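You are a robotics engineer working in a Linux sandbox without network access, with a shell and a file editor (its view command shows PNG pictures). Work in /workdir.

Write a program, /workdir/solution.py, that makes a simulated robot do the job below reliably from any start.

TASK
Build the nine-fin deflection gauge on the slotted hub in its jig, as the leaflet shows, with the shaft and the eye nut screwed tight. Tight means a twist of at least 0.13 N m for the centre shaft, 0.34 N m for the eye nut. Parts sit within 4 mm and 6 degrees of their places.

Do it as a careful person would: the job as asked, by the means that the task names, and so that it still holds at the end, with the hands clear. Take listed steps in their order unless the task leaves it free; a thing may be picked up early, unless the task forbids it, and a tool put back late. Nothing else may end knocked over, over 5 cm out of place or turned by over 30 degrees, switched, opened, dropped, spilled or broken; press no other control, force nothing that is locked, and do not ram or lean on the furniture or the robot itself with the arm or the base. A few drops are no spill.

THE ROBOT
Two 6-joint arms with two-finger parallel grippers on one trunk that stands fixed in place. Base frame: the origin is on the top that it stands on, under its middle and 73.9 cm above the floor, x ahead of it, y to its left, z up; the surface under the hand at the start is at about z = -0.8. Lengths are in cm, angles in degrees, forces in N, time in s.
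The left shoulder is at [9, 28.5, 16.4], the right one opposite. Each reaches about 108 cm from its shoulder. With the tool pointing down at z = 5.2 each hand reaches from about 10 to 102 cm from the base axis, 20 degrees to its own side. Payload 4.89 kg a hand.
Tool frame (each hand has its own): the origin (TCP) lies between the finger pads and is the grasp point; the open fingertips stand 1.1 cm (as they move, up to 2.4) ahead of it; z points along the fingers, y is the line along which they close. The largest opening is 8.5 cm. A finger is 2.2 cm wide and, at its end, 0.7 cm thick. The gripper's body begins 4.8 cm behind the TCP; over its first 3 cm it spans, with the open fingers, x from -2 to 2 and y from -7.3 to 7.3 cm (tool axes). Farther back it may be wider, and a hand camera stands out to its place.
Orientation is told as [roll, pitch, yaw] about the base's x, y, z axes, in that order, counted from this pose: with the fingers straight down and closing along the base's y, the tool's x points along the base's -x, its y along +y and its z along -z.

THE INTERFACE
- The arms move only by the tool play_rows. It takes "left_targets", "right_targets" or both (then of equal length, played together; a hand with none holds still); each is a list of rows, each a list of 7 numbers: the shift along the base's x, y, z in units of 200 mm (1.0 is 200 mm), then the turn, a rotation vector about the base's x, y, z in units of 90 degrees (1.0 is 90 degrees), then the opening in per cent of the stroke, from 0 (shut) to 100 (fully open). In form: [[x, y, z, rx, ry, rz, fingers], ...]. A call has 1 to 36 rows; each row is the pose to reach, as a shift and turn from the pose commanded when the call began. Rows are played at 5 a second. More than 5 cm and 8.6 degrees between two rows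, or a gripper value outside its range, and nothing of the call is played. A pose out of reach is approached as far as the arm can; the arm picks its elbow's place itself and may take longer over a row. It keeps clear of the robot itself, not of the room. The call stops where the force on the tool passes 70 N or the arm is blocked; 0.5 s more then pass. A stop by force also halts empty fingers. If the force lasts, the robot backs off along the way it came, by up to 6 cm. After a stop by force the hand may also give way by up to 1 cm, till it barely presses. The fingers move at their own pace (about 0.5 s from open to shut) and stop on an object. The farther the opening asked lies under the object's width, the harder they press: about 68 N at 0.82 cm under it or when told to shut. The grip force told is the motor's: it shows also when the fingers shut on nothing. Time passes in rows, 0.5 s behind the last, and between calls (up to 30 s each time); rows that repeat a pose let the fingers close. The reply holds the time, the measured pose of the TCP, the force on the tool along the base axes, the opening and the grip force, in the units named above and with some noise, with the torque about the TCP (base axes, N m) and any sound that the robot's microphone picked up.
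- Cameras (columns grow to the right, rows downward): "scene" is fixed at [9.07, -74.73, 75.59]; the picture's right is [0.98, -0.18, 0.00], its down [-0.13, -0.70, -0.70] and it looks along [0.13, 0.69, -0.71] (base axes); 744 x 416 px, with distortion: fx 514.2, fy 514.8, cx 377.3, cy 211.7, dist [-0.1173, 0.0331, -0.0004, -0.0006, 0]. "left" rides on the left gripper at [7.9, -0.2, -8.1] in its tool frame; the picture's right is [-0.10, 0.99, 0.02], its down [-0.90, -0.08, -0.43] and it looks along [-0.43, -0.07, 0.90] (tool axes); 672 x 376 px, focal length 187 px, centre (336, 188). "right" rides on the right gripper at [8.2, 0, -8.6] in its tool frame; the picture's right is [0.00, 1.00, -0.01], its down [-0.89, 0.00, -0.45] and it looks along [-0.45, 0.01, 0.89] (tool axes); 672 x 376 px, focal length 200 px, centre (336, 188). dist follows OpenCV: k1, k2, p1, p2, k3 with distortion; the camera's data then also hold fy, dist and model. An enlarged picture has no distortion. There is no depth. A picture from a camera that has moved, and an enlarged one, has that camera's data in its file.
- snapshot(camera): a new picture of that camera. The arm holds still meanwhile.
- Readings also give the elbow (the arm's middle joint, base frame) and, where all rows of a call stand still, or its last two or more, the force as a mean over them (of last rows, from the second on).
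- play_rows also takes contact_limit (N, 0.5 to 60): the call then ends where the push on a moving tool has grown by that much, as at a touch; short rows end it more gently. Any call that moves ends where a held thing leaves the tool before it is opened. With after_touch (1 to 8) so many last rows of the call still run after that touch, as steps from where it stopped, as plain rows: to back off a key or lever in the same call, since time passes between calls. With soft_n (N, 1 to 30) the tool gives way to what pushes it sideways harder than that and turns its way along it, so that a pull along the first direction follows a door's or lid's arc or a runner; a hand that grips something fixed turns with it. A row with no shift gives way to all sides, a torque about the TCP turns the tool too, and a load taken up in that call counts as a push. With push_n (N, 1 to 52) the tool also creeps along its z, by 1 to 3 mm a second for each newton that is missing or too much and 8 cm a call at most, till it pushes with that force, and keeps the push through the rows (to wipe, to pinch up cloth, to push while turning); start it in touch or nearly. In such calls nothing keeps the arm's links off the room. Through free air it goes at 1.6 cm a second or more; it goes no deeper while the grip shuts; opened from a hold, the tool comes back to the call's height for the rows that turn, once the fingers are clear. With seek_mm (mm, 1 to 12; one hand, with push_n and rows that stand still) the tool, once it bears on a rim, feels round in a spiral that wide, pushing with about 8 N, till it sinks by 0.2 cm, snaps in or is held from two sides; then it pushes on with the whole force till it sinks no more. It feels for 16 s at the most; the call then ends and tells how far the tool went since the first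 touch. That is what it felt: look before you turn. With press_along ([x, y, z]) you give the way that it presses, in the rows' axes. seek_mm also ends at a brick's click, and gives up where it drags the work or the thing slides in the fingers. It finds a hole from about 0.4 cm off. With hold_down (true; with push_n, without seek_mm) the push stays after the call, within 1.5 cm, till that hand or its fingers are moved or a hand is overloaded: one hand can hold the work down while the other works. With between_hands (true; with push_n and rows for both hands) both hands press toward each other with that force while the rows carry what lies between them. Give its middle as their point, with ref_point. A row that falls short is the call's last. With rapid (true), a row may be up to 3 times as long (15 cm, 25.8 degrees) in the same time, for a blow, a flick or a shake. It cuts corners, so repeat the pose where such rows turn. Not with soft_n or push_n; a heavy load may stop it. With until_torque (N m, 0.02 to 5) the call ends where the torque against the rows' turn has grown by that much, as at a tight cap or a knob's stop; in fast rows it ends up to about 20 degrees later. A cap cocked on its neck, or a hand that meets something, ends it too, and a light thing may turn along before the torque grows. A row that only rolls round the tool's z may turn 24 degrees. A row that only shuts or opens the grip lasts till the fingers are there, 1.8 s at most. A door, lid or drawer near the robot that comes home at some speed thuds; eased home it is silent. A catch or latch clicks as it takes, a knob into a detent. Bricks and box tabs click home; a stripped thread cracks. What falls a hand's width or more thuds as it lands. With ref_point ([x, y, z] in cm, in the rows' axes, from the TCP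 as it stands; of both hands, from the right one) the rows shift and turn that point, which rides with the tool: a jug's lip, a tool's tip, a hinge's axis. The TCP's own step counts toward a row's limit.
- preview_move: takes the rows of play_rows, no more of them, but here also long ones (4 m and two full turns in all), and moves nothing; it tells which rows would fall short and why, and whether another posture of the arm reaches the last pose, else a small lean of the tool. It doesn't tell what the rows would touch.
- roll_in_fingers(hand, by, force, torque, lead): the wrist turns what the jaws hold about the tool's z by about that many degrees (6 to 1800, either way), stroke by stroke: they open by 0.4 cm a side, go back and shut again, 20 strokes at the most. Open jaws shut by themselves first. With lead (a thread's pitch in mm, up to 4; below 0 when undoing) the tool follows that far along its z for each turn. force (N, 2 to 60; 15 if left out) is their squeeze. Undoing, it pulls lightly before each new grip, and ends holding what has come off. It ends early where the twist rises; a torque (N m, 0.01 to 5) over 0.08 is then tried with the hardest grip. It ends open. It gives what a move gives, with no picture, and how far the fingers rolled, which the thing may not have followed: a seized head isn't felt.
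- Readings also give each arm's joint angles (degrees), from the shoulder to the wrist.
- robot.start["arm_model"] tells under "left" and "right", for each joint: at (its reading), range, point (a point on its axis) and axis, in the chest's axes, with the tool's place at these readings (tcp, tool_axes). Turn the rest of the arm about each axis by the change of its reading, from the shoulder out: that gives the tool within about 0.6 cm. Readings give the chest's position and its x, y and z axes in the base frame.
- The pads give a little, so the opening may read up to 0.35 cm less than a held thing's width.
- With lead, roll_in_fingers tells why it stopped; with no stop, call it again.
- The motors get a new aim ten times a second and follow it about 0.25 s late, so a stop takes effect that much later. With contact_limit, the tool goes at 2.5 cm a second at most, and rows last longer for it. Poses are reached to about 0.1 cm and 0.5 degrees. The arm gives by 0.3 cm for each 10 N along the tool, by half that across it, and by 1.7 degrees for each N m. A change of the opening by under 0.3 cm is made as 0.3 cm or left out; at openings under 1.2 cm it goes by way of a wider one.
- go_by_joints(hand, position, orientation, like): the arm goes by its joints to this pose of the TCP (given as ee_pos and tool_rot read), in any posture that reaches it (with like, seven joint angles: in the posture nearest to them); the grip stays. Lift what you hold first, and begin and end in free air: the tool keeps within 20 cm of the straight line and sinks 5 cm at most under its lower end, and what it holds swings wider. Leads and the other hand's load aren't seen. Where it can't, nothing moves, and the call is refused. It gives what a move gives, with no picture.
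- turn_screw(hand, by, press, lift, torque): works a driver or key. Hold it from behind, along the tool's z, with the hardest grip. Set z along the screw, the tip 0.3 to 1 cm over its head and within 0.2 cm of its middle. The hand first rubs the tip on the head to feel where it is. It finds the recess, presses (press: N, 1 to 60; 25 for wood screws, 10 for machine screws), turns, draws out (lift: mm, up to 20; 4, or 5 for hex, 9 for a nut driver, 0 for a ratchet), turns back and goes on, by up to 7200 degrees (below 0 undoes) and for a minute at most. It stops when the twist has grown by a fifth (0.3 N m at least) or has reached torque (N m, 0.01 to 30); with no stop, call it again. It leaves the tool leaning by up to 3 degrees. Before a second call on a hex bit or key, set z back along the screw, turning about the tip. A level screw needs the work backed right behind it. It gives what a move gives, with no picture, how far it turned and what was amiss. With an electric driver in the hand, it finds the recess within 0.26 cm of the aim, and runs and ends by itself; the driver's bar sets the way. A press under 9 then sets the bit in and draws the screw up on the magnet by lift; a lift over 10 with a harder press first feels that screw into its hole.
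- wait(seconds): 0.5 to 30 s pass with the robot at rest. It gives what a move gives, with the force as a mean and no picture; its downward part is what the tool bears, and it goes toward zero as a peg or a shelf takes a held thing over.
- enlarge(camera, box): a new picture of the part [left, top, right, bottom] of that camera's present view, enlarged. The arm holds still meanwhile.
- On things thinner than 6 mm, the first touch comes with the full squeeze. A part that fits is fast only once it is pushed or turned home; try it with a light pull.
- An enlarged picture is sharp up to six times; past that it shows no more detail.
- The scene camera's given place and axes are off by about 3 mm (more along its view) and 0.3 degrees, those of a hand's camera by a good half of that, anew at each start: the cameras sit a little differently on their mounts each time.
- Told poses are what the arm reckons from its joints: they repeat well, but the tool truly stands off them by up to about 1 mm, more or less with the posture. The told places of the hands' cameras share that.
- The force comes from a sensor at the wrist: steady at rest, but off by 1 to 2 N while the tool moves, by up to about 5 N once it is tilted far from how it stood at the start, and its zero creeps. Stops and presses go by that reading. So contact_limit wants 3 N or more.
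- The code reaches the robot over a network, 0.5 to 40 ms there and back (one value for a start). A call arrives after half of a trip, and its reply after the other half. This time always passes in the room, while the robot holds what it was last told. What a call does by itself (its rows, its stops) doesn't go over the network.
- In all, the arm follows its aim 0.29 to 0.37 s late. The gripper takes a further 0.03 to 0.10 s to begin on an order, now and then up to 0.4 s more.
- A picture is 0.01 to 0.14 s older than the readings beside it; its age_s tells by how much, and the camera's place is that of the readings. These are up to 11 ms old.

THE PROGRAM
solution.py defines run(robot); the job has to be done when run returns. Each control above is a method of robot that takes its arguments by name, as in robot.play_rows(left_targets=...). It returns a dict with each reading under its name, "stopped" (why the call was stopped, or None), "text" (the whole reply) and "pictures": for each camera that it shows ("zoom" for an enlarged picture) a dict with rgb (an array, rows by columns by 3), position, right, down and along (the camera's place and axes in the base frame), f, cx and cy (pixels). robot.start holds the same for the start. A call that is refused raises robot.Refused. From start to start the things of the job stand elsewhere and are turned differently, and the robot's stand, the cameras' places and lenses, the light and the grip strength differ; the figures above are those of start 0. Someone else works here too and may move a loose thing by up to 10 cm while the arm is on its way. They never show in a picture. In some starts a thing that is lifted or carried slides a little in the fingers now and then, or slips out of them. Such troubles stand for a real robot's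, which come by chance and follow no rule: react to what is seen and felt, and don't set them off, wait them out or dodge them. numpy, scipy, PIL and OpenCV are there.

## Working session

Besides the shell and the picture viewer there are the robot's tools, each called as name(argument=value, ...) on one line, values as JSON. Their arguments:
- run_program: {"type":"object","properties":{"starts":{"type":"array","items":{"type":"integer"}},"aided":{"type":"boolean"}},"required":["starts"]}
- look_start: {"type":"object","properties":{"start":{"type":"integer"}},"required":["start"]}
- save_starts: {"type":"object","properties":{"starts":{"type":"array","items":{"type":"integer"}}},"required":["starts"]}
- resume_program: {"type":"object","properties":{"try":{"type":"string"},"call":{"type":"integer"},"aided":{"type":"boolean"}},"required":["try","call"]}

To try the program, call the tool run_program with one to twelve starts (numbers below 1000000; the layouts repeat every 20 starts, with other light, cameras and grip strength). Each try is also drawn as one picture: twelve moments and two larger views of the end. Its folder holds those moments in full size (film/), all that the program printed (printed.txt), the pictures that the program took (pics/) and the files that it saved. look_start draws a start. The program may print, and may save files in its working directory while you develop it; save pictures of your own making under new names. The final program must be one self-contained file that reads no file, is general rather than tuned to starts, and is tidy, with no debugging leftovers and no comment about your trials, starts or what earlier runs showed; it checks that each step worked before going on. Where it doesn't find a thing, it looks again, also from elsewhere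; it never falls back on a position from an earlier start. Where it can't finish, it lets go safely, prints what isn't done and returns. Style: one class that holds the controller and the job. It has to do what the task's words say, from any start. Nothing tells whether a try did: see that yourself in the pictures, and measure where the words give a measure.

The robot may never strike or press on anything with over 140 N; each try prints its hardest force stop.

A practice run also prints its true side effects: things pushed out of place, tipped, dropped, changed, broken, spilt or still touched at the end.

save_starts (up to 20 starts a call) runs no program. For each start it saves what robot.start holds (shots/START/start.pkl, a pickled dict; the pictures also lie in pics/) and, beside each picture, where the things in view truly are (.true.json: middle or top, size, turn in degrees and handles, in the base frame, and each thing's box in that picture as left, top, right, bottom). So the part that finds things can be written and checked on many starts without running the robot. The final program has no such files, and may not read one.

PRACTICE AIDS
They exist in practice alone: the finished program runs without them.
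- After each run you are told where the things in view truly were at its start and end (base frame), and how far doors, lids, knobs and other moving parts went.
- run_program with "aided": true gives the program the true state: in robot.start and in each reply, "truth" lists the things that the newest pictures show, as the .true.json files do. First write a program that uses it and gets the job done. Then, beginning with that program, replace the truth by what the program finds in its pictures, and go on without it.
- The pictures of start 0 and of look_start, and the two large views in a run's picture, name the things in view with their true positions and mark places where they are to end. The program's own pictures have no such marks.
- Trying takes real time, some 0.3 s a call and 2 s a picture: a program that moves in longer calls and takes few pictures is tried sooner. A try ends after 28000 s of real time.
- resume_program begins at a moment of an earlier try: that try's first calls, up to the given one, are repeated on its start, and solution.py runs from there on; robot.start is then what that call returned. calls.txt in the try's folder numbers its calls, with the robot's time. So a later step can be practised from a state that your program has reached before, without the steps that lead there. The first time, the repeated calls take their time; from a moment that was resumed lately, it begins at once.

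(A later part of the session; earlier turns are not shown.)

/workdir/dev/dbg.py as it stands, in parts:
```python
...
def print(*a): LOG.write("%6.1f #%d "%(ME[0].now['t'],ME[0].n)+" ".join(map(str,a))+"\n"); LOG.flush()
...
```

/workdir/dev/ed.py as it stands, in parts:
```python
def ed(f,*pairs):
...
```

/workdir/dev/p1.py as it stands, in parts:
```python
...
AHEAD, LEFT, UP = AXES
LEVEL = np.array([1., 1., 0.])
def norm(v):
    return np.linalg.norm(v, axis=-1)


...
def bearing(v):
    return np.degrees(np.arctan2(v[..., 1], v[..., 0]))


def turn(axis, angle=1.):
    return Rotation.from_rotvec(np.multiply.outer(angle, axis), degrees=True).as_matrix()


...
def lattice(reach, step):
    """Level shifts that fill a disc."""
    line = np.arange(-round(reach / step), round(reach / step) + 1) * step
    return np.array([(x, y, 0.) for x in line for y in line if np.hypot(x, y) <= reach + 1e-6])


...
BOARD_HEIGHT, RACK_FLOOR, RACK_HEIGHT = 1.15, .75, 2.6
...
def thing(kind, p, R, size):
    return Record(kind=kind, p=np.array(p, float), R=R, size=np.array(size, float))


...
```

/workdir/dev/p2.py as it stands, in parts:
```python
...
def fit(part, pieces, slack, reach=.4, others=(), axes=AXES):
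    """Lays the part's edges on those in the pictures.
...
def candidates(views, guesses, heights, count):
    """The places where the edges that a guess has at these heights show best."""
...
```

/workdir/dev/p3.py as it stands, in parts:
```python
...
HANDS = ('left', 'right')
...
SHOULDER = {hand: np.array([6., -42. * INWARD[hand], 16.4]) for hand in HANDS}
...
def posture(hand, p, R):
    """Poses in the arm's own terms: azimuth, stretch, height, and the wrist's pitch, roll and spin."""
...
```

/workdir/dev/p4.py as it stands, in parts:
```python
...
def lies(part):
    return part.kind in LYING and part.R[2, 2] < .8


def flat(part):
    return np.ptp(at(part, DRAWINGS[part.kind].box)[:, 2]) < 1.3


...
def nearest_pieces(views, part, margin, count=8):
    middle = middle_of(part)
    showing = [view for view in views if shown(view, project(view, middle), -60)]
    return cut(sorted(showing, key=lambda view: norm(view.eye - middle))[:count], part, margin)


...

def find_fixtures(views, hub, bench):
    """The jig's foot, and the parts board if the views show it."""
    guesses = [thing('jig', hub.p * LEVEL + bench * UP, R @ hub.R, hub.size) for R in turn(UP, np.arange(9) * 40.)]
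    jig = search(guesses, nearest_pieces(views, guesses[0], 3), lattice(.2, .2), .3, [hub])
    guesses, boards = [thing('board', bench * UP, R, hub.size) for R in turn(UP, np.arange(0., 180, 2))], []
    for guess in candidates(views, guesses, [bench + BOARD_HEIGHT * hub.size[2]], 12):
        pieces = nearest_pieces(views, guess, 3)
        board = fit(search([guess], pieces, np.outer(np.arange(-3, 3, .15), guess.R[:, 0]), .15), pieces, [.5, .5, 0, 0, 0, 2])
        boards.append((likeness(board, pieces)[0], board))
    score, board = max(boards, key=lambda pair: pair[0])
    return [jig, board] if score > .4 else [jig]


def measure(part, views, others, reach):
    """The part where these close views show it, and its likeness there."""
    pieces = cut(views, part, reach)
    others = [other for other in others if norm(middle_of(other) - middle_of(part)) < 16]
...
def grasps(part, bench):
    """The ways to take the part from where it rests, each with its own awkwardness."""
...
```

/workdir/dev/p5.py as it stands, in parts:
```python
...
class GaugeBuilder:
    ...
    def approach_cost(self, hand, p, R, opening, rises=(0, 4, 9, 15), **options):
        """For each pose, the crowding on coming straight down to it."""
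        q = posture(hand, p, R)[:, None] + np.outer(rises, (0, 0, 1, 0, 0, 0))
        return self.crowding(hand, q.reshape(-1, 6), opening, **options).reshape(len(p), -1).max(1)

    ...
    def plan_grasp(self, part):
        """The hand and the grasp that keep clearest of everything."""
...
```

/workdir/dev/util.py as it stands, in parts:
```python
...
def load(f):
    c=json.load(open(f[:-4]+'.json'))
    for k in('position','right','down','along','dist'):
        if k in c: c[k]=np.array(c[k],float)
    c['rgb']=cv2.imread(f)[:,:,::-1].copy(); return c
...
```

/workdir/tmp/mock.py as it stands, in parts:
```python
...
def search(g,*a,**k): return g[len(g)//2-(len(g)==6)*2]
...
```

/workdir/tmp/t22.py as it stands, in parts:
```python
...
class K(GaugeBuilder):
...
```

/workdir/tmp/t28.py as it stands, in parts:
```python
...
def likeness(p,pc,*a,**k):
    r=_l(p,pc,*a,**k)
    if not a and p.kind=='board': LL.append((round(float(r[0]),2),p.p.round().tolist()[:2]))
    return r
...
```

```bash
cd /workdir && sed -n 380,720p dev/p5.py
```

```text
                options.append(way)
        if not options:
            self.give_up(part, 'neither hand can get at it')
        return min(options, key=lambda way: way.cost)

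    def shut_on(self, hand, part, width):
        """Shuts the fingers and gives the part as they hold it, if they stop at its width."""
        load = in_tool(part, *self.pose(hand))
        self.grip(hand, 0)
        if not max(width - .45, .2) < self.width(hand) < width + .3:
            self.grip(hand, max(width, self.width(hand)) + 1.5)
            raise RuntimeError("the fingers didn't close on it")
        return load

    def descend(self, way):
        """Brings the open fingers down round the part; at a flat part, till they touch what it lies on."""
        hand, growth = way.hand, fingertip(way.width) - fingertip(way.opening)
        self.glide(hand, way.hover - 1.5 * way.back, way.R, pace=1)
        if flat(way.part):
            self.glide(hand, way.p + way.back, way.R, pace=.35, contact_limit=5)
            short = self.lower(hand, way.p[2] - growth, self.force_at_rest(hand), 4)
            self.shift(hand, (max(growth, -short) - .03) * UP)
        else:
            touched = self.glide(hand, way.p, way.R, pace=.35, contact_limit=5)
            short = self.pose(hand)[0][2] - way.p[2]
            if touched:
                self.shift(hand, (.3 + growth) * way.back)
        if short > (.9 if lies(way.part) else .35):
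            raise RuntimeError('the fingers met something beside it')

    def pick(self, part):
        """Looks at the part from several sides, takes it and lifts it; gives the hand that has it."""
        if len(tries := self.tries_at(part)) % 4 == 3:
            self.tried_grasps.append(tries[-1])
            self.give_up(part, "it can't be taken from there")
        way, views = self.plan_grasp(part), []
        hand, point = way.hand, middle_of(part) * LEVEL + top_of(part) * UP
        for _ in range(1 + lies(part)):
            sights = [way.R @ (self.camera[hand].eye - 8 * UP)] + [view.eye - point for view in views]
            self.stand_off(hand, point, sights, spare=part)
            views.append(self.look_at(hand, part))
        part = self.examine(part, views, 1.2)
        plan = self.plan_grasp(part)
        hand = plan.hand
        self.tried_grasps.append(plan)
        self.park(OTHER[hand])
        self.opening[hand] = plan.opening
        self.go(hand, plan.hover, plan.R)
        part = self.examine(part, views + [self.look_at(hand, part, 1.)], .36)
        way = min(grasps(part, self.bench), key=lambda way: norm(turn_of(way.R @ plan.R.T)) + norm(way.p - plan.p))
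        way.hand = hand
        self.descend(way)
        self.load[hand], self.origin = self.shut_on(hand, part, way.width), part
        self.loose = [other for other in self.loose if other is not part]
        self.shift(hand, 3.5 * way.back, pace=1)
        return hand

    def plan_meeting(self, giver):
        """The giver's posture at which the other hand can best take its load by the top, and that hand's turn."""
        taker, load, options = OTHER[giver], self.load[giver], []
        spot = free_spot(load)
        for x, y, z, rise, swing in product((24, 33, 42), (-12, 0, 12), (30, 38), (25, 40, 55), (-25, 0, 25)):
            axis = unit(heading(90. * INWARD[giver] + swing) + np.tan(np.radians(rise)) * UP)
            R = frame(axis, -UP) @ frame(load.R[:, 2], UP).T
            p = (x, y, z) - R @ at(load, spot[0])
            part = thing(load.kind, p + R @ load.p, R @ load.R, load.size)
            ahead = np.cross(axis, UP) if load.kind == 'shaft' else part.R[:, 0]
            for side in (1, -1):
                way = holding(part, spot, frame(-axis, side * ahead), axis)
                cost = z / 100 + .3 * (norm((p - self.built[0].p) * LEVEL) < 11) + .3 * (side < 0 and load.kind == 'fin')
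                options.append((cost, posture(giver, p, R), posture(giver, p - 8 * R[:, 2], R),
                                posture(taker, way.p, way.R), posture(taker, way.hover, way.R)))
        cost, *postures = map(np.array, zip(*options))
        for hand, q, balls in zip((giver, giver, taker, taker), postures, (load_balls(load, 0), *[NO_BALLS] * 3)):
            cost += self.crowding(hand, q, 6, balls, beside=np.array([[0, 0, 999, 0]])) + ((q[:, 3:] / (110, 80, 300)) ** 4).sum(1)
        return postures[0][cost.argmin()], poses(taker, postures[2][cost.argmin()][None])[1][0]

    def hand_over(self, giver):
        """Passes a part that was taken lying to the other hand, which takes it by its top."""
        taker, (meeting, axes) = OTHER[giver], self.plan_meeting(giver)
        self.travel(giver, meeting)
        spot = free_spot(self.load[giver])
        part = self.sight(giver, self.held(giver), [.2, .05, .05, 2, 2, 6])
        way = holding(part, spot, axes, -axes[:, 2])
        self.opening[taker] = way.opening + .6
        self.go(taker, way.hover, axes)
        part = self.sight(taker, part, [.4, .4, .05, 2, .5, 3], .8)
        ahead = axes[:, 0] if part.kind == 'shaft' else part.R[:, 0] * np.sign(part.R[:, 0] @ axes[:, 0])
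        way = holding(part, spot, frame(-part.R[:, 2], ahead), part.R[:, 2])
        self.glide(taker, way.hover - way.back, way.R)
        if self.glide(taker, way.p, way.R, pace=.4, contact_limit=5):
            raise RuntimeError('the hands met')
        load = self.shut_on(taker, part, way.width)
        self.load[giver], self.load[taker] = None, load
        self.grip(giver, self.width(giver) + 2)
        self.shift(giver, -8 * self.pose(giver)[1][:, 2], pace=2)
        self.park(giver)
        return taker

    def sight(self, hand, part, slack, reach=.3):
        """The part as one picture shows it, given how far it may be off in this tool's axes."""
        pieces, axes = cut([self.look_at(hand, part, 1 + reach)], part, reach), self.pose(hand)[1]
        seen = fit(search([part], pieces, lattice(reach, .1) @ axes.T, .1), pieces, slack, .3, axes=axes)
        return seen if likeness(seen, pieces)[0] > .3 else part

    def realign(self, hand, seat):
        """Measures the hub, which has some play in its jig, and moves what is built and the seat with it."""
        mark = next((part for part in self.built if part.kind == 'cap'), self.built[0])
        others = [part for part in self.built if part is not mark] + [self.held(hand)]
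        pieces = cut([self.look_at(hand, mark, .5)], mark, .5)
        start = search([moved(mark, R=turn(UP, yaw)) for yaw in ((-3., 0., 3.) if mark.kind == 'hub' else (0.,))],
                       pieces, lattice(.4, .08), .08, others)
        seen = fit(start, pieces, [.3, .3, 0, 0, 0, 3 * (mark.kind == 'hub')], .2, others)
        if likeness(seen, pieces, others=others)[0] < .35:
            return seat
        R = seen.R @ mark.R.T
        *self.built, seat = (thing(part.kind, seen.p + R @ (part.p - mark.p), R @ part.R, part.size)
                             for part in self.built + [seat])
        return seat

    def caught(self, hand):
        """Whether the held part meets something to both sides when it is lifted a little."""
        sideways, forces = .35 * self.pose(hand)[1][:, 1], []
        self.shift(hand, .3 * UP)
        for step in (1, -2):
            self.shift(hand, step * sideways, pace=.25)
            forces.append(self.force_at_rest(hand))
        self.shift(hand, sideways)
        return (forces[1] - forces[0]) @ unit(sideways) > 2.5

    def lower(self, hand, z, free, limit=7):
        """Goes down till the load bears; tells how far above this height that is."""
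        self.shift(hand, (z - .45 - self.pose(hand)[0][2]) * UP, pace=.28, contact_limit=limit)
        push = self.force_at_rest(hand) - free
        self.shift(hand, np.clip(push * (.015, .015, .03), -.3, .6))
        return self.pose(hand)[0][2] - z

    def insert(self, hand, seat, depth):
        """Lowers the held part into its seat, feeling round for it if it lands on the rim."""
        p, R = carrying(self.load[hand], seat)
        free = self.force_at_rest(hand)
        for offset in sorted(lattice(.45, .2), key=norm):
            self.glide(hand, (p + offset) * LEVEL + self.pose(hand)[0][2] * UP, R)
            short = self.lower(hand, p[2], free)
            if short < .25:
                return
            if short < depth - .45 or self.caught(hand):
                self.lower(hand, p[2], free, 12)
                return
            self.shift(hand, .2 * UP)
        raise RuntimeError("it doesn't go into its seat")

    def place(self, hand):
        """Sets the held part on the gauge; gives its seat."""
        load = self.load[hand]
        seat, depth = self.best_seat(hand, load)[1], PARTS[load.kind].depth * self.size[2]
        p, R = carrying(load, seat)
        self.go(hand, p + (depth + (3.5 if load.kind in LYING else 1.8)) * UP, R)
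        if load.kind != 'cap':
            seat = self.realign(hand, seat)
        self.insert(hand, seat, depth)
        return seat

    def release(self, hand, spread):
        """Opens the fingers by this much and lifts them off the part."""
        top = top_of(self.held(hand)) if self.load[hand] else self.pose(hand)[0][2] + 4
        self.load[hand] = None
        self.grip(hand, self.width(hand) + spread)
        self.shift(hand, max(top + 4.5 - self.pose(hand)[0][2], 3) * UP, pace=1.5)

    def reach_over(self, spot, opening):
        """Brings the lower hand down, open, over the part that was fitted last."""
        part, hand = self.built[-1], min(HANDS, key=lambda hand: self.pose(hand)[0][2])
        way = min((holding(part, spot, frame(-UP, side * part.R[:, 0]), UP) for side in (1, -1)),
                  key=lambda way: abs(posture(hand, way.p, way.R)[5] - 20))
        self.opening[hand] = opening
        self.go(hand, way.hover, way.R)
        if self.glide(hand, way.p, way.R, pace=.4, contact_limit=6) and self.pose(hand)[0][2] > way.p[2] + .4:
            raise RuntimeError('the fingers met something beside it')
        return hand, way

    def twist(self, hand):
        return self.call('wait', seconds=.5)[hand + '_torque'][2]

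    def nip_up(self, hand, slack):
        """Turns on in small steps; tells whether the twist at rest came up to the nut's torque."""
        for _ in range(24):
            self.roll(hand, 1.5)
            if self.twist(hand) - slack > NUT_TORQUE:
                return True
        return False

    def sits(self, hand, seat):
        """Whether pictures show the part on its seat."""
        point, views = middle_of(seat) * LEVEL + top_of(seat) * UP, []
        sights = [self.pose(hand)[1] @ (self.camera[hand].eye - 14 * UP)]
        others = [part for part in self.built if part is not seat]
        for _ in range(3):
            self.stand_off(hand, point, sights + [view.eye - point for view in views])
            views.append(self.look_at(hand, seat, 1.))
            pieces = cut(views, seat, .5)
            seen = fit(search([moved(seat, z * UP) for z in (-.3, 0, .3, .7, 1.2, 1.8)], pieces, lattice(.24, .08), .08, others),
                       pieces, [.1, .1, .3, 1, 1], .2, others)
            off = middle_of(seen) - middle_of(seat)
            if likeness(seen, pieces, others=others)[0] > .3 and norm(off * LEVEL) < .45 and -.9 < off[2] < .45:
                return True
        return False

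    def let_go(self):
        """Frees both hands: an empty one backs off, and a held part goes back where it came from."""
        for hand in sorted(HANDS, key=lambda hand: bool(self.load[hand])):
            p, R = self.pose(hand)
            if self.load[hand]:
                home, load = self.origin, self.load[hand]
                if lies(home) and load.R[2, 2] < -.8:
                    home = self.standing_room(hand, load)
                self.park(OTHER[hand])
                p, R = carrying(load, home)
                self.go(hand, p + 6 * UP, R)
                self.glide(hand, p + 5.5 * UP, R)
                self.lower(hand, p[2], self.force_at_rest(hand))
                self.release(hand, 1.2)
                self.loose.append(home)
            elif p[2] < 45:
                if not self.opening[hand]:
                    self.grip(hand, self.width(hand) + .8)
                if self.crowding(hand, posture(hand, p - 6 * R[:, 2], R)[None], self.width(hand))[0] < COLLISION:
                    self.shift(hand, -6 * R[:, 2], pace=1.5)

    def standing_room(self, hand, load):
        """Where a part that is held by its top can be stood: a fin in an empty slot of a rack."""
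        if load.kind == 'fin':
            homes = [thing('fin', rack.p, rack.R, rack.size) for rack in self.fixtures]
        else:
            homes = [thing(load.kind, middle_of(self.origin) * LEVEL + self.bench * UP, R, load.size)
                     for R in turn(UP, np.arange(12) * 30.)]
        p, R = map(np.array, zip(*(carrying(load, home) for home in homes)))
        return homes[self.approach_cost(hand, p, R, STANDING[load.kind][2]).argmin()]

    # ------------------------------------------------------------ the job

    def mount(self, kind):
        """Fetches one part and fits it."""
        part = self.locate(kind)
        hand = self.pick(part)
        if lies(self.origin):
            if kind == 'fin' and self.load[hand].R[:, 2] @ (-.3, 0, 1) < 0:
                self.load[hand], self.origin = end_for_end(self.load[hand]), end_for_end(self.origin)
            hand = self.hand_over(hand)
        seat = self.place(hand)
        if kind in ('shaft', 'nut'):
            self.roll(hand, 60, .08, seat.p, until_torque=.15)
            seat.R = frame(UP, self.held(hand).R[:, 0])
        self.release(hand, .75 if kind == 'fin' else 1.6)
        if not self.sits(hand, seat):
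            self.missed_at = seat.p
            raise RuntimeError("it isn't on its seat")
        self.built.append(seat)
        self.phantoms = []

    def tighten_shaft(self):
        """Takes the shaft by its thick part and rolls it down its thread until it is tight."""
        hand, _ = self.reach_over(((0, 0, SHAFT_HEIGHT), 6.5, 2.55), 4.5)
        for _ in range(4):
            reply = self.call('roll_in_fingers', hand=hand, by=1800, force=20, torque=SHAFT_TORQUE, lead=10 * THREAD_LEAD)
            if 'rose to the torque asked' in str(reply['stopped']):
                return self.finish_screw(hand)
        raise RuntimeError("it doesn't come tight")

    def tighten_nut(self):
        """Turns the nut down half a turn at a time, and the last of the way in small steps."""
        nut, (hand, way) = self.built[-1], self.reach_over(STANDING['nut'], 6.2)
        for _ in range(16):
            free, slack = self.force_at_rest(hand), self.now[hand + '_torque'][2]
            self.shut_on(hand, nut, way.width)
            self.shift(hand, np.clip(.012 * (self.force_at_rest(hand) - free) * LEVEL, -.2, .2))
            stroke = self.posture(hand)[5] + 90
            try:
                if self.roll(hand, stroke, stroke / 360 * THREAD_LEAD, until_torque=.15) and self.nip_up(hand, slack):
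                    break
            finally:
                nut.R = frame(UP, self.pose(hand)[1][:, 0])
            self.grip(hand, 6.2)
            if self.posture(hand)[5] < -15:
                self.roll(hand, -180)
        else:
            raise RuntimeError("it doesn't come tight")
        self.finish_screw(hand)

    def finish_screw(self, hand):
        self.release(hand, 1.6)
        self.built[-1] = moved(self.built[-1], -THREAD_TRAVEL * self.size[2] * UP)
        if not self.sits(hand, self.built[-1]):
            raise LookupError(f"the {PARTS[self.built.pop().kind].name} is tight but not down on its seat")

    def persevere(self, name, step, *arguments):
        for _ in range(ATTEMPTS):
            try:
                return step(*arguments)
            except (RuntimeError, self.robot.Refused) as trouble:
                print(f'{name}: {trouble}')
                self.free_hands()
        raise LookupError(f'the {name} failed {ATTEMPTS} times')

    def free_hands(self):
        for _ in range(3):
            try:
                return self.let_go()
            except (RuntimeError, self.robot.Refused) as trouble:
                print(f'letting go: {trouble}')
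        raise LookupError("a hand can't be freed")

    def prepare(self):
        self.make_ready()
        views = self.find_hub()
        self.fixtures = find_fixtures(views, self.built[0], self.bench)
        self.take_stock(views)
        self.map_room()

    def run(self):
        left = list(ORDER)
        try:
            self.persevere('first look', self.prepare)
            for kind in ORDER:
                self.persevere(PARTS[kind].name, self.mount, kind)
                if kind in ('shaft', 'nut'):
                    self.persevere(PARTS[kind].name, self.tighten_shaft if kind == 'shaft' else self.tighten_nut)
                left.remove(kind)
            print('The gauge is built, with the shaft and the eye nut tight.')
        except LookupError as trouble:
            print(f'Stopped: {trouble}. Not fitted:', ', '.join(f'{left.count(kind)} {PARTS[kind].name}' for kind in dict.fromkeys(left)))
            with suppress(LookupError):
                self.free_hands()
        for hand in HANDS:
            with suppress(RuntimeError, self.robot.Refused):
                self.park(hand)


def run(robot):
    GaugeBuilder(robot).run()
```

```bash
cd /workdir && cat dev/dbg.py dev/build.sh dev/ed.py dev/t.py tmp/t22.py tmp/t28.py tmp/t21.py tmp/sum.sh; ls runs | tail -40; df -h /workdir | tail -1
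```

```text
import time, pickle, os, traceback, json
np.set_printoptions(precision=2,suppress=True,linewidth=200)
LOG=open("log.txt","w"); ME=[None]
def print(*a): LOG.write("%6.1f #%d "%(ME[0].now['t'],ME[0].n)+" ".join(map(str,a))+"\n"); LOG.flush()
NAMES={'cap':'nose cap','shaft':'centre shaft','washer':'brass washer','collar':'red collar','nut':'eye nut','fin':'gauge fin','hub':'slotted hub'}
def off(part):
    T=[t for t in ME[0].now.get('truth') or [] if t['name']==NAMES[part.kind]]; m=middle_of(part)
    s='%s at %s tilt %.1f yaw %.0f'%(part.kind,m,np.degrees(np.arccos(np.clip(part.R[2,2],-1,1))),bearing(part.R[:,2 if lies(part) else 0]))
    if T: t=min(T,key=lambda t:norm(m-t['centre'])); s+=' | off %s tilt %s yaw %s'%(m-t['centre'],t.get('tilt'),t.get('yaw'))
    return s
def draw(tag,part,pieces,others=()):
    ims=[]
    for v in pieces[-4:]:
        k=360/max(v.rgb.shape[:2]); im=cv2.resize(v.rgb,None,fx=k,fy=k,interpolation=cv2.INTER_CUBIC); im=np.clip(im*min(2.2,220/np.percentile(im,98)),0,255).astype(np.uint8)
        for u in (project(v,seen_edges(part,v,others)[0])+.5)*k-.5: cv2.circle(im,(int(round(u[0]*16)),int(round(u[1]*16))),9,(0,255,0),-1,cv2.LINE_AA,4)
        ims.append(np.pad(im,((0,362-im.shape[0]),(0,2),(0,0))))
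    if ims: cv2.imwrite('o%04d_%s_%s.jpg'%(ME[0].n,tag,part.kind),np.hstack(ims)[:,:,::-1])
_fit,_like,_measure,_detect=fit,likeness,measure,detect; LAST=[None]
def likeness(part,pieces,shifts=np.zeros((1,3)),others=(),step=0.):
    r=_like(part,pieces,shifts,others,step); LAST[0]=(part,pieces,others,r.max()); return r
def measure(part,views,others,reach):
    r,s=_measure(part,views,others,reach); print('  measure %.2f'%s,off(r)); draw('m',r,cut(views,r,.5),others); return r,s
def detect(views,kind,count,*a):
    r=_detect(views,kind,count,*a); print(' detect',kind,count,'->',len(r))
    for p in r: print('    %.2f'%_like(p,nearest_pieces(views,p,.5))[0],off(p))
    return r
def last(tag):
    p,pc,o,s=LAST[0]; print('  %s %.2f'%(tag,s),off(p)); draw(tag,p,pc,o)
class Dbg(GaugeBuilder):
    n=0
    def call(s,control,**a):
        s.n+=1
        try: return GaugeBuilder.call(s,control,**a)
        finally:
            ex=[l[:130] for l in s.now['text'].split('\n') if not l.startswith(('left_','right_','chest','t:','left joints','right joints','taken','stops so far')) and 'as much as was asked' not in l and 'of its own' not in l]
            if ex: print('   >',control,ex)
    def mount(s,kind):
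        pickle.dump({k:v for k,v in vars(s).items() if k not in('robot','now','overviews','room')},open('state%04d.pkl'%s.n,'wb'))
        print('MOUNT',kind,len(s.built),'cpu %.0f'%time.process_time()); GaugeBuilder.mount(s,kind)
    def map_room(s):
        GaugeBuilder.map_room(s); np.savez_compressed('room.npz',floor=s.room.floor,distance=s.room.distance.astype(np.float16))
    def take_stock(s,views):
        def pack(v): d=dict(vars(v)); d['rgb']=cv2.imencode('.png',v.rgb)[1]; d.pop('unblocked'); d.pop('wood',0); return d
        pickle.dump(([pack(v) for v in views],[pack(v) for v in s.overviews] if len(views)>9 else [],{k:getattr(s,k) for k in('built','loose','fixtures','phantoms','size','bench')}),open('stock%04d.pkl'%s.n,'wb'))
        print('stock size',s.size,'bench %.2f'%s.bench,off(s.built[0]),'arm',s.error['left'][6:]); GaugeBuilder.take_stock(s,views)
    def prepare(s): GaugeBuilder.prepare(s); print('  fixtures',[(f.kind,f.p.round(1).tolist(),round(bearing(f.R[:,0]))) for f in s.fixtures if f.kind!='rack'])
    def plan_grasp(s,part):
        w=GaugeBuilder.plan_grasp(s,part); print('  plan',w.hand,'cost %.2f'%w.cost,posture(w.hand,w.p,w.R).round(),'cam %.1f'%(w.R[:,0]@part.R[:,2 if lies(part) else 0])); return w
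    def sight(s,hand,*a): r=GaugeBuilder.sight(s,hand,*a); last('sight'); return r
    def plan_meeting(s,g): r=GaugeBuilder.plan_meeting(s,g); print('  meeting',r[0]); return r
    def realign(s,hand,seat): r=GaugeBuilder.realign(s,hand,seat); last('realign'); print('   moved',r.p-seat.p,'q',s.posture(hand).round(),'held',off(s.held(hand))); return r
    def shut_on(s,hand,part,width):
        try: return GaugeBuilder.shut_on(s,hand,part,width)
        finally: print('  shut %.2f of %.2f'%(s.width(hand),width),s.now[hand+'_contact_force'],s.now[hand+'_grasp_force'])
    def lower(s,hand,z,free,*a): r=GaugeBuilder.lower(s,hand,z,free,*a); print('  lower short %.2f'%r,'push',s.f-free); return r
    def force_at_rest(s,hand): s.g=getattr(s,'f',0); s.f=GaugeBuilder.force_at_rest(s,hand); return s.f
    def caught(s,hand): r=GaugeBuilder.caught(s,hand); print('  caught',r,s.f-s.g); return r
    def twist(s,hand): r=GaugeBuilder.twist(s,hand); print('  twist',r,'spin %.0f z %.2f'%tuple(s.posture(hand)[[5,2]]),s.now[hand+'_contact_force']); return r
    def sits(s,hand,seat): r=GaugeBuilder.sits(s,hand,seat); last('sits'); print('   sits',r,middle_of(LAST[0][0])-middle_of(seat)); return r
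def run(robot):
    b=ME[0]=Dbg(robot)
    try:
        if RESUME and robot.start['t']>1:
            d,n=RESUME; vars(b).update(pickle.load(open('/workdir/runs/%s/state%04d.pkl'%(d,n),'rb'))); z=np.load('/workdir/runs/%s/room.npz'%d); b.room=Record(floor=z['floor'],distance=z['distance'].astype(np.float32))
            for kind in ORDER[len(b.built)-1:][:STEPS]: b.persevere(PARTS[kind].name,b.mount,kind); kind in('shaft','nut') and b.persevere(kind,getattr(b,'tighten_'+kind))
        else: b.run()
    except Exception: print(traceback.format_exc())
    print('END cpu %.0f'%time.process_time())
#!/bin/bash
# build.sh -> final; build.sh dbg [try call [steps]] -> debug build
cd /workdir
python - "$@" <<'P'
import sys
s='\n\n\n'.join(open(f'dev/p{i}.py').read().rstrip() for i in range(1,6))+'\n'
a=sys.argv[1:]
if a: s+=open('dev/dbg.py').read()+'RESUME=%r\nSTEPS=%s\n'%((a[1],int(a[2])) if a[1:] else None,a[3] if a[3:] else 99)
open('solution.py','w').write(s); compile(s,'s','exec')
P
def ed(f,*pairs):
    f='/workdir/dev/'+f; s=open(f).read()
    for a,b in zip(pairs[::2],pairs[1::2]):
        if isinstance(a,tuple):
            assert s.count(a[0])==1,(a,s.count(a[0])); i=s.index(a[0]); j=s.index(a[1],i+1) if a[1] else len(s); s=s[:i]+b+s[j:]
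        else:
            assert s.count(a)==1,(a,s.count(a)); s=s.replace(a,b)
    open(f,'w').write(s)
import sys,os,time; sys.path.insert(0,'/workdir/dev')
from data import *
for _f in ('p1','p2','p3','p4','p5'):
    if os.path.exists(f'/workdir/dev/{_f}.py'): exec(compile(open(f'/workdir/dev/{_f}.py').read(),f'/workdir/dev/{_f}.py','exec'))
np.set_printoptions(precision=3,suppress=True,linewidth=170)
def V(n,kinds,hand=None,err=None,run='012'):
    out=[]
    for q in views(n,kinds,run):
        if hand and q['hand']!=hand: continue
        v=view_of(q,q['hand'],q['R']); v.truth=q['truth']; v.tcp=q['tcp']; v.w=q['w']; v.tag=q['tag'][0]
        if err is not None: remount(v,np.r_[err[q['hand']],0,0,0])
        v.blind=np.concatenate([arm_balls(v.hand,posture(v.hand,v.tcp,v.tool)[None],v.w)[0][0],arm_balls(OTHER[v.hand],posture(OTHER[v.hand],np.array([34,36.*INWARD[v.hand],40]),downward(0.))[None],8.5)[0][0],STAND]); v.blind=v.blind[norm(v.blind[:,:3]-v.eye)>v.blind[:,3]+1]
        v.unblocked=unblocked(v); out.append(v)
    return out
def facts(n,run='012'):
    T=truth(n,run); g=lambda s:[t for t in T if t['name']==s]
    S=g('nose cap')[0]['size'][0]/11.16; K=g('centre shaft')[0]['size'][2]/16.8
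    return g,np.array([S,S,K]),g('red collar')[0]['foot_top_z'][0]
def overlay(parts,v,size=420,others=(),dots=True):
    k=size/max(v.rgb.shape[:2]); im=cv2.resize(v.rgb,None,fx=k,fy=k,interpolation=cv2.INTER_CUBIC)
    im=np.clip(im*min(2.2,210/np.percentile(im,98)),0,255).astype(np.uint8)
    for part in parts if dots else ():
        P,T,A=seen_edges(part,v,others)
        for u in (project(v,P)+.5)*k-.5: cv2.circle(im,(int(round(u[0]*16)),int(round(u[1]*16))),10,(0,255,0),-1,cv2.LINE_AA,4)
    return im
NAMES={'cap':'nose cap','shaft':'centre shaft','washer':'brass washer','collar':'red collar','nut':'eye nut','fin':'gauge fin'}
def true_thing(k,t,size):
    c=np.array(t['centre'])
    if k=='nut':
        a=np.radians(t['tilt']); ax=heading(t['yaw']-90.)*np.sin(a)+UP*np.cos(a); R=frame(ax,np.cross(UP,ax)); return thing(k,c-ax*3*size[2],R,size)
    if k=='fin': return thing(k,c-heading(t['yaw'])*FIN_WIDTH/2*size[0]-UP*FIN_HEIGHT/2*size[2],turn(UP,t['yaw']),size)
    return thing(k,[*c[:2],t['foot_top_z'][0]],AXES,size)
exec(open('/workdir/dev/t.py').read())
import pickle
class K(GaugeBuilder):
    def __init__(s,d,n):
        vars(s).update(pickle.load(open(f'/workdir/runs/{d}/state{n:04d}.pkl','rb'))); z=np.load(f'/workdir/runs/{d}/room.npz'); s.room=Record(floor=z['floor'],distance=z['distance'].astype(np.float32))
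        s.P={h:tuple(a[0] for a in poses(h,PARKED[None])) for h in HANDS}
    def pose(s,h): return s.P[h]
    def width(s,h): return s.opening[h]
    def play(s,h,p,R,**o):
        q=posture(h,p,R); b=arm_balls(h,q,s.opening[h])[0]; o=s.arm(OTHER[h])
        D=norm(b[:,:,None,:3]-o[:,:3])-b[:,:,None,3]-o[:,3]; i=np.unravel_index(D.argmin(),D.shape)
        print('   ',h,'rows',len(p),'top %.0f'%p[:,2].max(),'gap %.1f'%D.min(),[int(k) for k in i],'crowd %.2f'%s.crowding(h,q,s.opening[h],beside=o).max(),'end',q[-1].round()); s.P[h]=p[-1],R[-1]
if __name__=='__main__':
  for P in ([0.,10,72,0,0,0],):
    PARKED=np.array(P); print(P)
    k=K('017_start107',397); part=[p for p in k.loose if p.kind=='collar'][0]; w=k.plan_grasp(part); print(w.hand,w.cost)
    k.opening[w.hand]=w.opening; k.go(w.hand,w.hover,w.R); k.load[w.hand]=in_tool(part,w.p,w.R); seat=k.best_seat(w.hand,k.load[w.hand])[1]; p,R=carrying(k.load[w.hand],seat); k.go(w.hand,p+4*UP,R)
    import glob; n=sorted(int(f[-8:-4]) for f in glob.glob('/workdir/runs/017_start109/state*.pkl') if int(f[-8:-4])<317)[-1]
    k=K('017_start109',n); part=[p for p in k.loose if p.kind=='fin'][0]; w=k.plan_grasp(part); print(w.hand,w.cost)
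    k.opening[w.hand]=w.opening; k.go(w.hand,w.hover,w.R); k.load[w.hand]=in_tool(part,w.p,w.R); k.loose=[p for p in k.loose if p is not part]; seat=k.best_seat(w.hand,k.load[w.hand])[1]; p,R=carrying(k.load[w.hand],seat); k.go(w.hand,p+5.5*UP,R)
    for hub in ((27,13,6),(24,15,6)):
      k.P={h:tuple(a[0] for a in poses(h,PARKED[None])) for h in HANDS}; hub=np.array(hub,float); az=posture('right',hub,FINGERS_DOWN)[0]; k.opening['right']=8.5; k.load=dict.fromkeys(HANDS); k.loose=[];k.built=[];k.racks=[]; k.room=room_map([],0,[])
      for yaw,d,t in CALIBRATION[3:]:
        R=downward(az+yaw,t); k.go('right',hub-d*R[:,2],R)
__name__='x'; exec(open('/workdir/tmp/t21.py').read()); exec(open('/workdir/tmp/t22.py').read().split('\n',1)[1])
ims=[]
_l=likeness; LL=[]
def likeness(p,pc,*a,**k):
    r=_l(p,pc,*a,**k)
    if not a and p.kind=='board': LL.append((round(float(r[0]),2),p.p.round().tolist()[:2]))
    return r
for d in sorted(glob.glob('/workdir/runs/018_*'))+['/workdir/runs/017_start%d'%n for n in(103,104,106)]:
    if d.endswith('018_start103'): continue
    vs,ov,s=stock(sorted(glob.glob(d+'/stock*'))[0]); t0=time.time(); LL.clear(); F=find_fixtures(vs,s.built[0],s.bench)
    print(d[-3:],'%.1fs'%(time.time()-t0),[(f.kind,f.p.round(1).tolist(),round(bearing(f.R[:,0]))) for f in F],sorted(LL)[::-1][:4])
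    ims+=[overlay([f],nearest_pieces(vs,f,.5)[0],230) for f in F]
    pickle.dump(F,open(d+'/fix.pkl','wb'))
save('a.png',grid(ims,6))
exec(open('/workdir/dev/t.py').read())
import pickle,glob
def stock(f):
    a,b,s=pickle.load(open(f,'rb'))
    def un(d):
        v=Record(**d); v.rgb=cv2.imdecode(v.rgb,1); v.unblocked=unblocked(v); return v
    return [un(d) for d in a],[un(d) for d in b],Record(**s)
if __name__=='__main__':
    vs,ov,s=stock('/workdir/runs/017_start103/stock0089.pkl')
    save('a.png',grid([v.rgb for v in vs[:12]],3,.7))
#!/bin/bash
# trouble lines + short stats per try
for d in runs/$1_start*; do echo "== $d $(tail -n1 $d/log.txt)"; grep -v 'MOUNT\|  plan \|  measure \|  shut \|realign\|moved \[\|lower short\|sits \|twist\|detect\|  [01]\.[0-9][0-9] \|stock size\|  sight\|meeting\|fingers rolled\|END\|push on the tool\|has grown\|torque grew' $d/log.txt | cut -c1-${2:-150} | head -n ${3:-14}; echo "   short:" $(grep -o 'short -\?[0-9.]*' $d/log.txt | cut -c7-); done
010_start11
011_start11
012_start100
012_start101
012_start102
012_start103
012_start104
012_start105
012_start106
012_start107
012_start108
012_start109
014_start100
014_start105
015_start101
015_start110
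015_start111
015_start113
016_start101
016_start110
016_start113
017_start100
017_start102
017_start103
017_start104
017_start105
017_start106
017_start107
017_start108
017_start109
018_start100
018_start102
018_start103
018_start105
018_start107
018_start108
018_start109
018_start112
018_start114
018_start115
/dev/vda        252G  5.0G   77G   7% /
```

```bash
cd /workdir && export OMP_NUM_THREADS=1 && python - <<'P'
exec(open('dev/ed.py').read())
ed('p4.py',("def find_fixtures","def measure"),'''def find_fixtures(views, hub, bench):
    """The jig's foot, and the parts board if the views show it."""
    guesses = [thing('jig', hub.p * LEVEL + bench * UP, R @ hub.R, hub.size) for R in turn(UP, np.arange(9) * 40.)]
    jig = search(guesses, nearest_pieces(views, guesses[0], 3), lattice(.2, .2), .3, [hub])
    guesses = [thing('board', bench * UP, R, hub.size) for R in turn(UP, np.arange(0., 180, 2))]
    fixtures, best = [jig], .4
    for guess in candidates(views, guesses, [bench + BOARD_HEIGHT * hub.size[2]], 12):
        if all(norm((guess.p - shoulder) * LEVEL) > 12 for shoulder in SHOULDER.values()):
            pieces, along = nearest_pieces(views, guess, 3), np.outer(np.arange(-3, 3, .15), guess.R[:, 0])
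            board = fit(search([guess], pieces, along, .15), pieces, [.5, .5, 0, 0, 0, 2])
            if (score := likeness(board, pieces)[0]) > best:
                fixtures, best = [jig, board], score
    return fixtures


''')
ed('p5.py',"for rack in self.fixtures]","for rack in self.fixtures if rack.kind == 'rack']",
"        if flat(way.part):\n","        if flat(way.part) or lies(way.part):\n",
'at a flat part, till they touch what it lies on','at a low part, till they touch what it lies on')
P
python tmp/t28.py
```

```text
100 11.9s [('jig', [25.5, 15.7, -0.8], -170), ('board', [30.6, 38.9, -0.8], 48)] [(0.62, [31.0, 39.0]), (0.36, [62.0, 55.0]), (0.32, [7.0, -21.0]), (0.29, [62.0, 51.0])]
102 11.4s [('jig', [29.5, 9.8, -0.7], -171), ('board', [26.0, -16.7, -0.7], 93)] [(0.46, [26.0, -17.0]), (0.36, [20.0, 41.0]), (0.36, [19.0, 47.0]), (0.34, [58.0, -3.0])]
105 11.4s [('jig', [28.5, -7.2, -0.2], -177), ('board', [45.7, 7.6, -0.2], 112)] [(0.65, [46.0, 8.0]), (0.37, [28.0, 43.0]), (0.36, [69.0, 40.0]), (0.33, [69.0, 45.0])]
107 10.2s [('jig', [30.2, -4.4, -0.5], -166), ('board', [31.7, -24.9, -0.5], 112)] [(0.52, [32.0, -25.0]), (0.52, [32.0, -25.0]), (0.36, [5.0, -16.0]), (0.35, [64.0, 49.0])]
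108 13.0s [('jig', [32.5, 9.3, -0.7], -166), ('board', [21.5, 30.7, -0.7], 87)] [(0.63, [22.0, 31.0]), (0.49, [22.0, 30.0]), (0.42, [41.0, -17.0]), (0.31, [33.0, -9.0])]
109 11.1s [('jig', [26.1, 6.7, -0.9], -168), ('board', [11.4, -19.1, -0.9], 122)] [(0.58, [11.0, -19.0]), (0.42, [59.0, 56.0]), (0.42, [12.0, -20.0]), (0.33, [59.0, 56.0])]
112 12.5s [('jig', [29.8, -6.3, -0.3], 177), ('board', [11.3, -20.8, -0.3], 53)] [(0.51, [11.0, -21.0]), (0.36, [74.0, 44.0]), (0.36, [74.0, 41.0]), (0.33, [34.0, 44.0])]
114 11.5s [('jig', [34.1, 8.2, -0.4], -172), ('board', [22.0, -13.3, -0.4], 66)] [(0.6, [22.0, -13.0]), (0.46, [38.0, -9.0]), (0.33, [64.0, -38.0]), (0.3, [60.0, -2.0])]
115 12.0s [('jig', [31.1, -2.9, -0.6], 174), ('board', [18.1, -30.2, -0.6], 87)] [(0.61, [18.0, -30.0]), (0.43, [24.0, -31.0]), (0.4, [35.0, 14.0]), (0.4, [25.0, -20.0])]
103 10.3s [('jig', [40.5, -3.0, -0.1], -176), ('board', [36.4, -29.7, -0.1], 99)] [(0.59, [36.0, -30.0]), (0.44, [41.0, 17.0]), (0.41, [37.0, -36.0]), (0.4, [37.0, -36.0])]
104 10.6s [('jig', [39.5, -2.5, -0.1], 172), ('board', [27.5, -33.0, -0.1], 96)] [(0.61, [28.0, -33.0]), (0.38, [44.0, 17.0]), (0.35, [17.0, 37.0]), (0.32, [18.0, 44.0])]
106 11.1s [('jig', [34.1, 5.5, -0.9], 170), ('board', [25.5, -12.9, -0.9], 108)] [(0.61, [25.0, -13.0]), (0.44, [26.0, -14.0]), (0.41, [39.0, 23.0]), (0.35, [-9.0, -15.0])]
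```

```bash
cd /workdir && export OMP_NUM_THREADS=1 && cat > tmp/t29.py <<'P'
__name__='x'; exec(open('/workdir/tmp/t22.py').read())
for d,n,kind in (('018_start114',342,'washer'),('018_start115',389,'nut')):
    k=K(d,n); k.fixtures=k.racks+pickle.load(open(f'/workdir/runs/{d}/fix.pkl','rb')); k.snags={h:[] for h in HANDS}
    part=[p for p in k.loose if p.kind==kind][0]; print(part.p,lies(part))
    for hand in HANDS:
        ways=grasps(part,k.bench); p,R=np.array([w.p for w in ways]),np.array([w.R for w in ways])
        c=k.approach_cost(hand,p,R,ways[0].opening,spare=part); i=np.argsort(c)[:5]
        print(hand,[(round(c[j],2),posture(hand,p[j],R[j]).round().tolist()) for j in i])
    w=k.plan_grasp(part); print(w.hand,w.cost,posture(w.hand,w.p,w.R),bearing(w.R[:,1]))
P
python tmp/t29.py; ls runs/018_start114/state* runs/018_start115/state* | tail -30 | tr '\n' ' '
```

```text
[ 25.439 -16.952  -0.457] False
left [(np.float64(0.0), [-65.0, 56.0, 2.0, -14.0, 14.0, 43.0]), (np.float64(0.0), [-61.0, 58.0, 2.0, -9.0, 5.0, 31.0]), (np.float64(0.0), [-62.0, 58.0, 2.0, -7.0, 7.0, 41.0]), (np.float64(0.0), [-65.0, 56.0, 2.0, -14.0, 14.0, -137.0]), (np.float64(0.0), [-62.0, 58.0, 2.0, -7.0, 7.0, -139.0])]
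right [(np.float64(0.0), [42.0, 29.0, 2.0, -6.0, -19.0, -71.0]), (np.float64(0.0), [34.0, 28.0, 2.0, -4.0, -9.0, -64.0]), (np.float64(0.0), [41.0, 27.0, 2.0, -10.0, -17.0, -60.0]), (np.float64(0.0), [33.0, 28.0, 2.0, -6.0, -8.0, -53.0]), (np.float64(0.0), [41.0, 27.0, 2.0, -10.0, -17.0, 120.0])]
right 0.4203077719955931 [ 27.186  28.735   1.908   0.      0.    -47.186] 70.0
[20.847 -5.225  0.732] True
left [(np.float64(0.19), [-66.0, 44.0, 2.0, -20.0, 23.0, 46.0]), (np.float64(0.48), [-68.0, 47.0, 2.0, -13.0, 27.0, 64.0]), (np.float64(0.53), [-64.0, 48.0, 2.0, -9.0, 18.0, 61.0]), (np.float64(1.79), [-62.0, 46.0, 2.0, -14.0, 14.0, 44.0]), (np.float64(3.82), [-63.0, 41.0, 2.0, -26.0, 15.0, 28.0])]
right [(np.float64(0.0), [60.0, 33.0, 2.0, -16.0, -26.0, -57.0]), (np.float64(0.19), [62.0, 37.0, 2.0, -7.0, -29.0, -76.0]), (np.float64(0.53), [54.0, 34.0, 2.0, -12.0, -16.0, -53.0]), (np.float64(1.79), [56.0, 36.0, 2.0, -7.0, -19.0, -70.0]), (np.float64(3.82), [62.0, 40.0, 2.0, 2.0, -30.0, -94.0])]
right 2.406013060530638 [ 61.967  36.64    1.873  -6.899 -29.268 -76.099] 74.06394164949305
runs/018_start114/state0383.pkl runs/018_start114/state0384.pkl runs/018_start114/state0396.pkl runs/018_start114/state0414.pkl runs/018_start114/state0430.pkl runs/018_start114/state0453.pkl runs/018_start114/state0466.pkl runs/018_start115/state0097.pkl runs/018_start115/state0126.pkl runs/018_start115/state0145.pkl runs/018_start115/state0168.pkl runs/018_start115/state0189.pkl runs/018_start115/state0211.pkl runs/018_start115/state0232.pkl runs/018_start115/state0253.pkl runs/018_start115/state0274.pkl runs/018_start115/state0296.pkl runs/018_start115/state0320.pkl runs/018_start115/state0338.pkl runs/018_start115/state0364.pkl runs/018_start115/state0389.pkl runs/018_start115/state0390.pkl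 runs/018_start115/state0401.pkl runs/018_start115/state0527.pkl runs/018_start115/state0537.pkl runs/018_start115/state0664.pkl runs/018_start115/state0674.pkl runs/018_start115/state0801.pkl runs/018_start115/state0812.pkl runs/018_start115/state0940.pkl 
```

```bash
cd /workdir && dev/build.sh dbg
```

```text
(no output)
```

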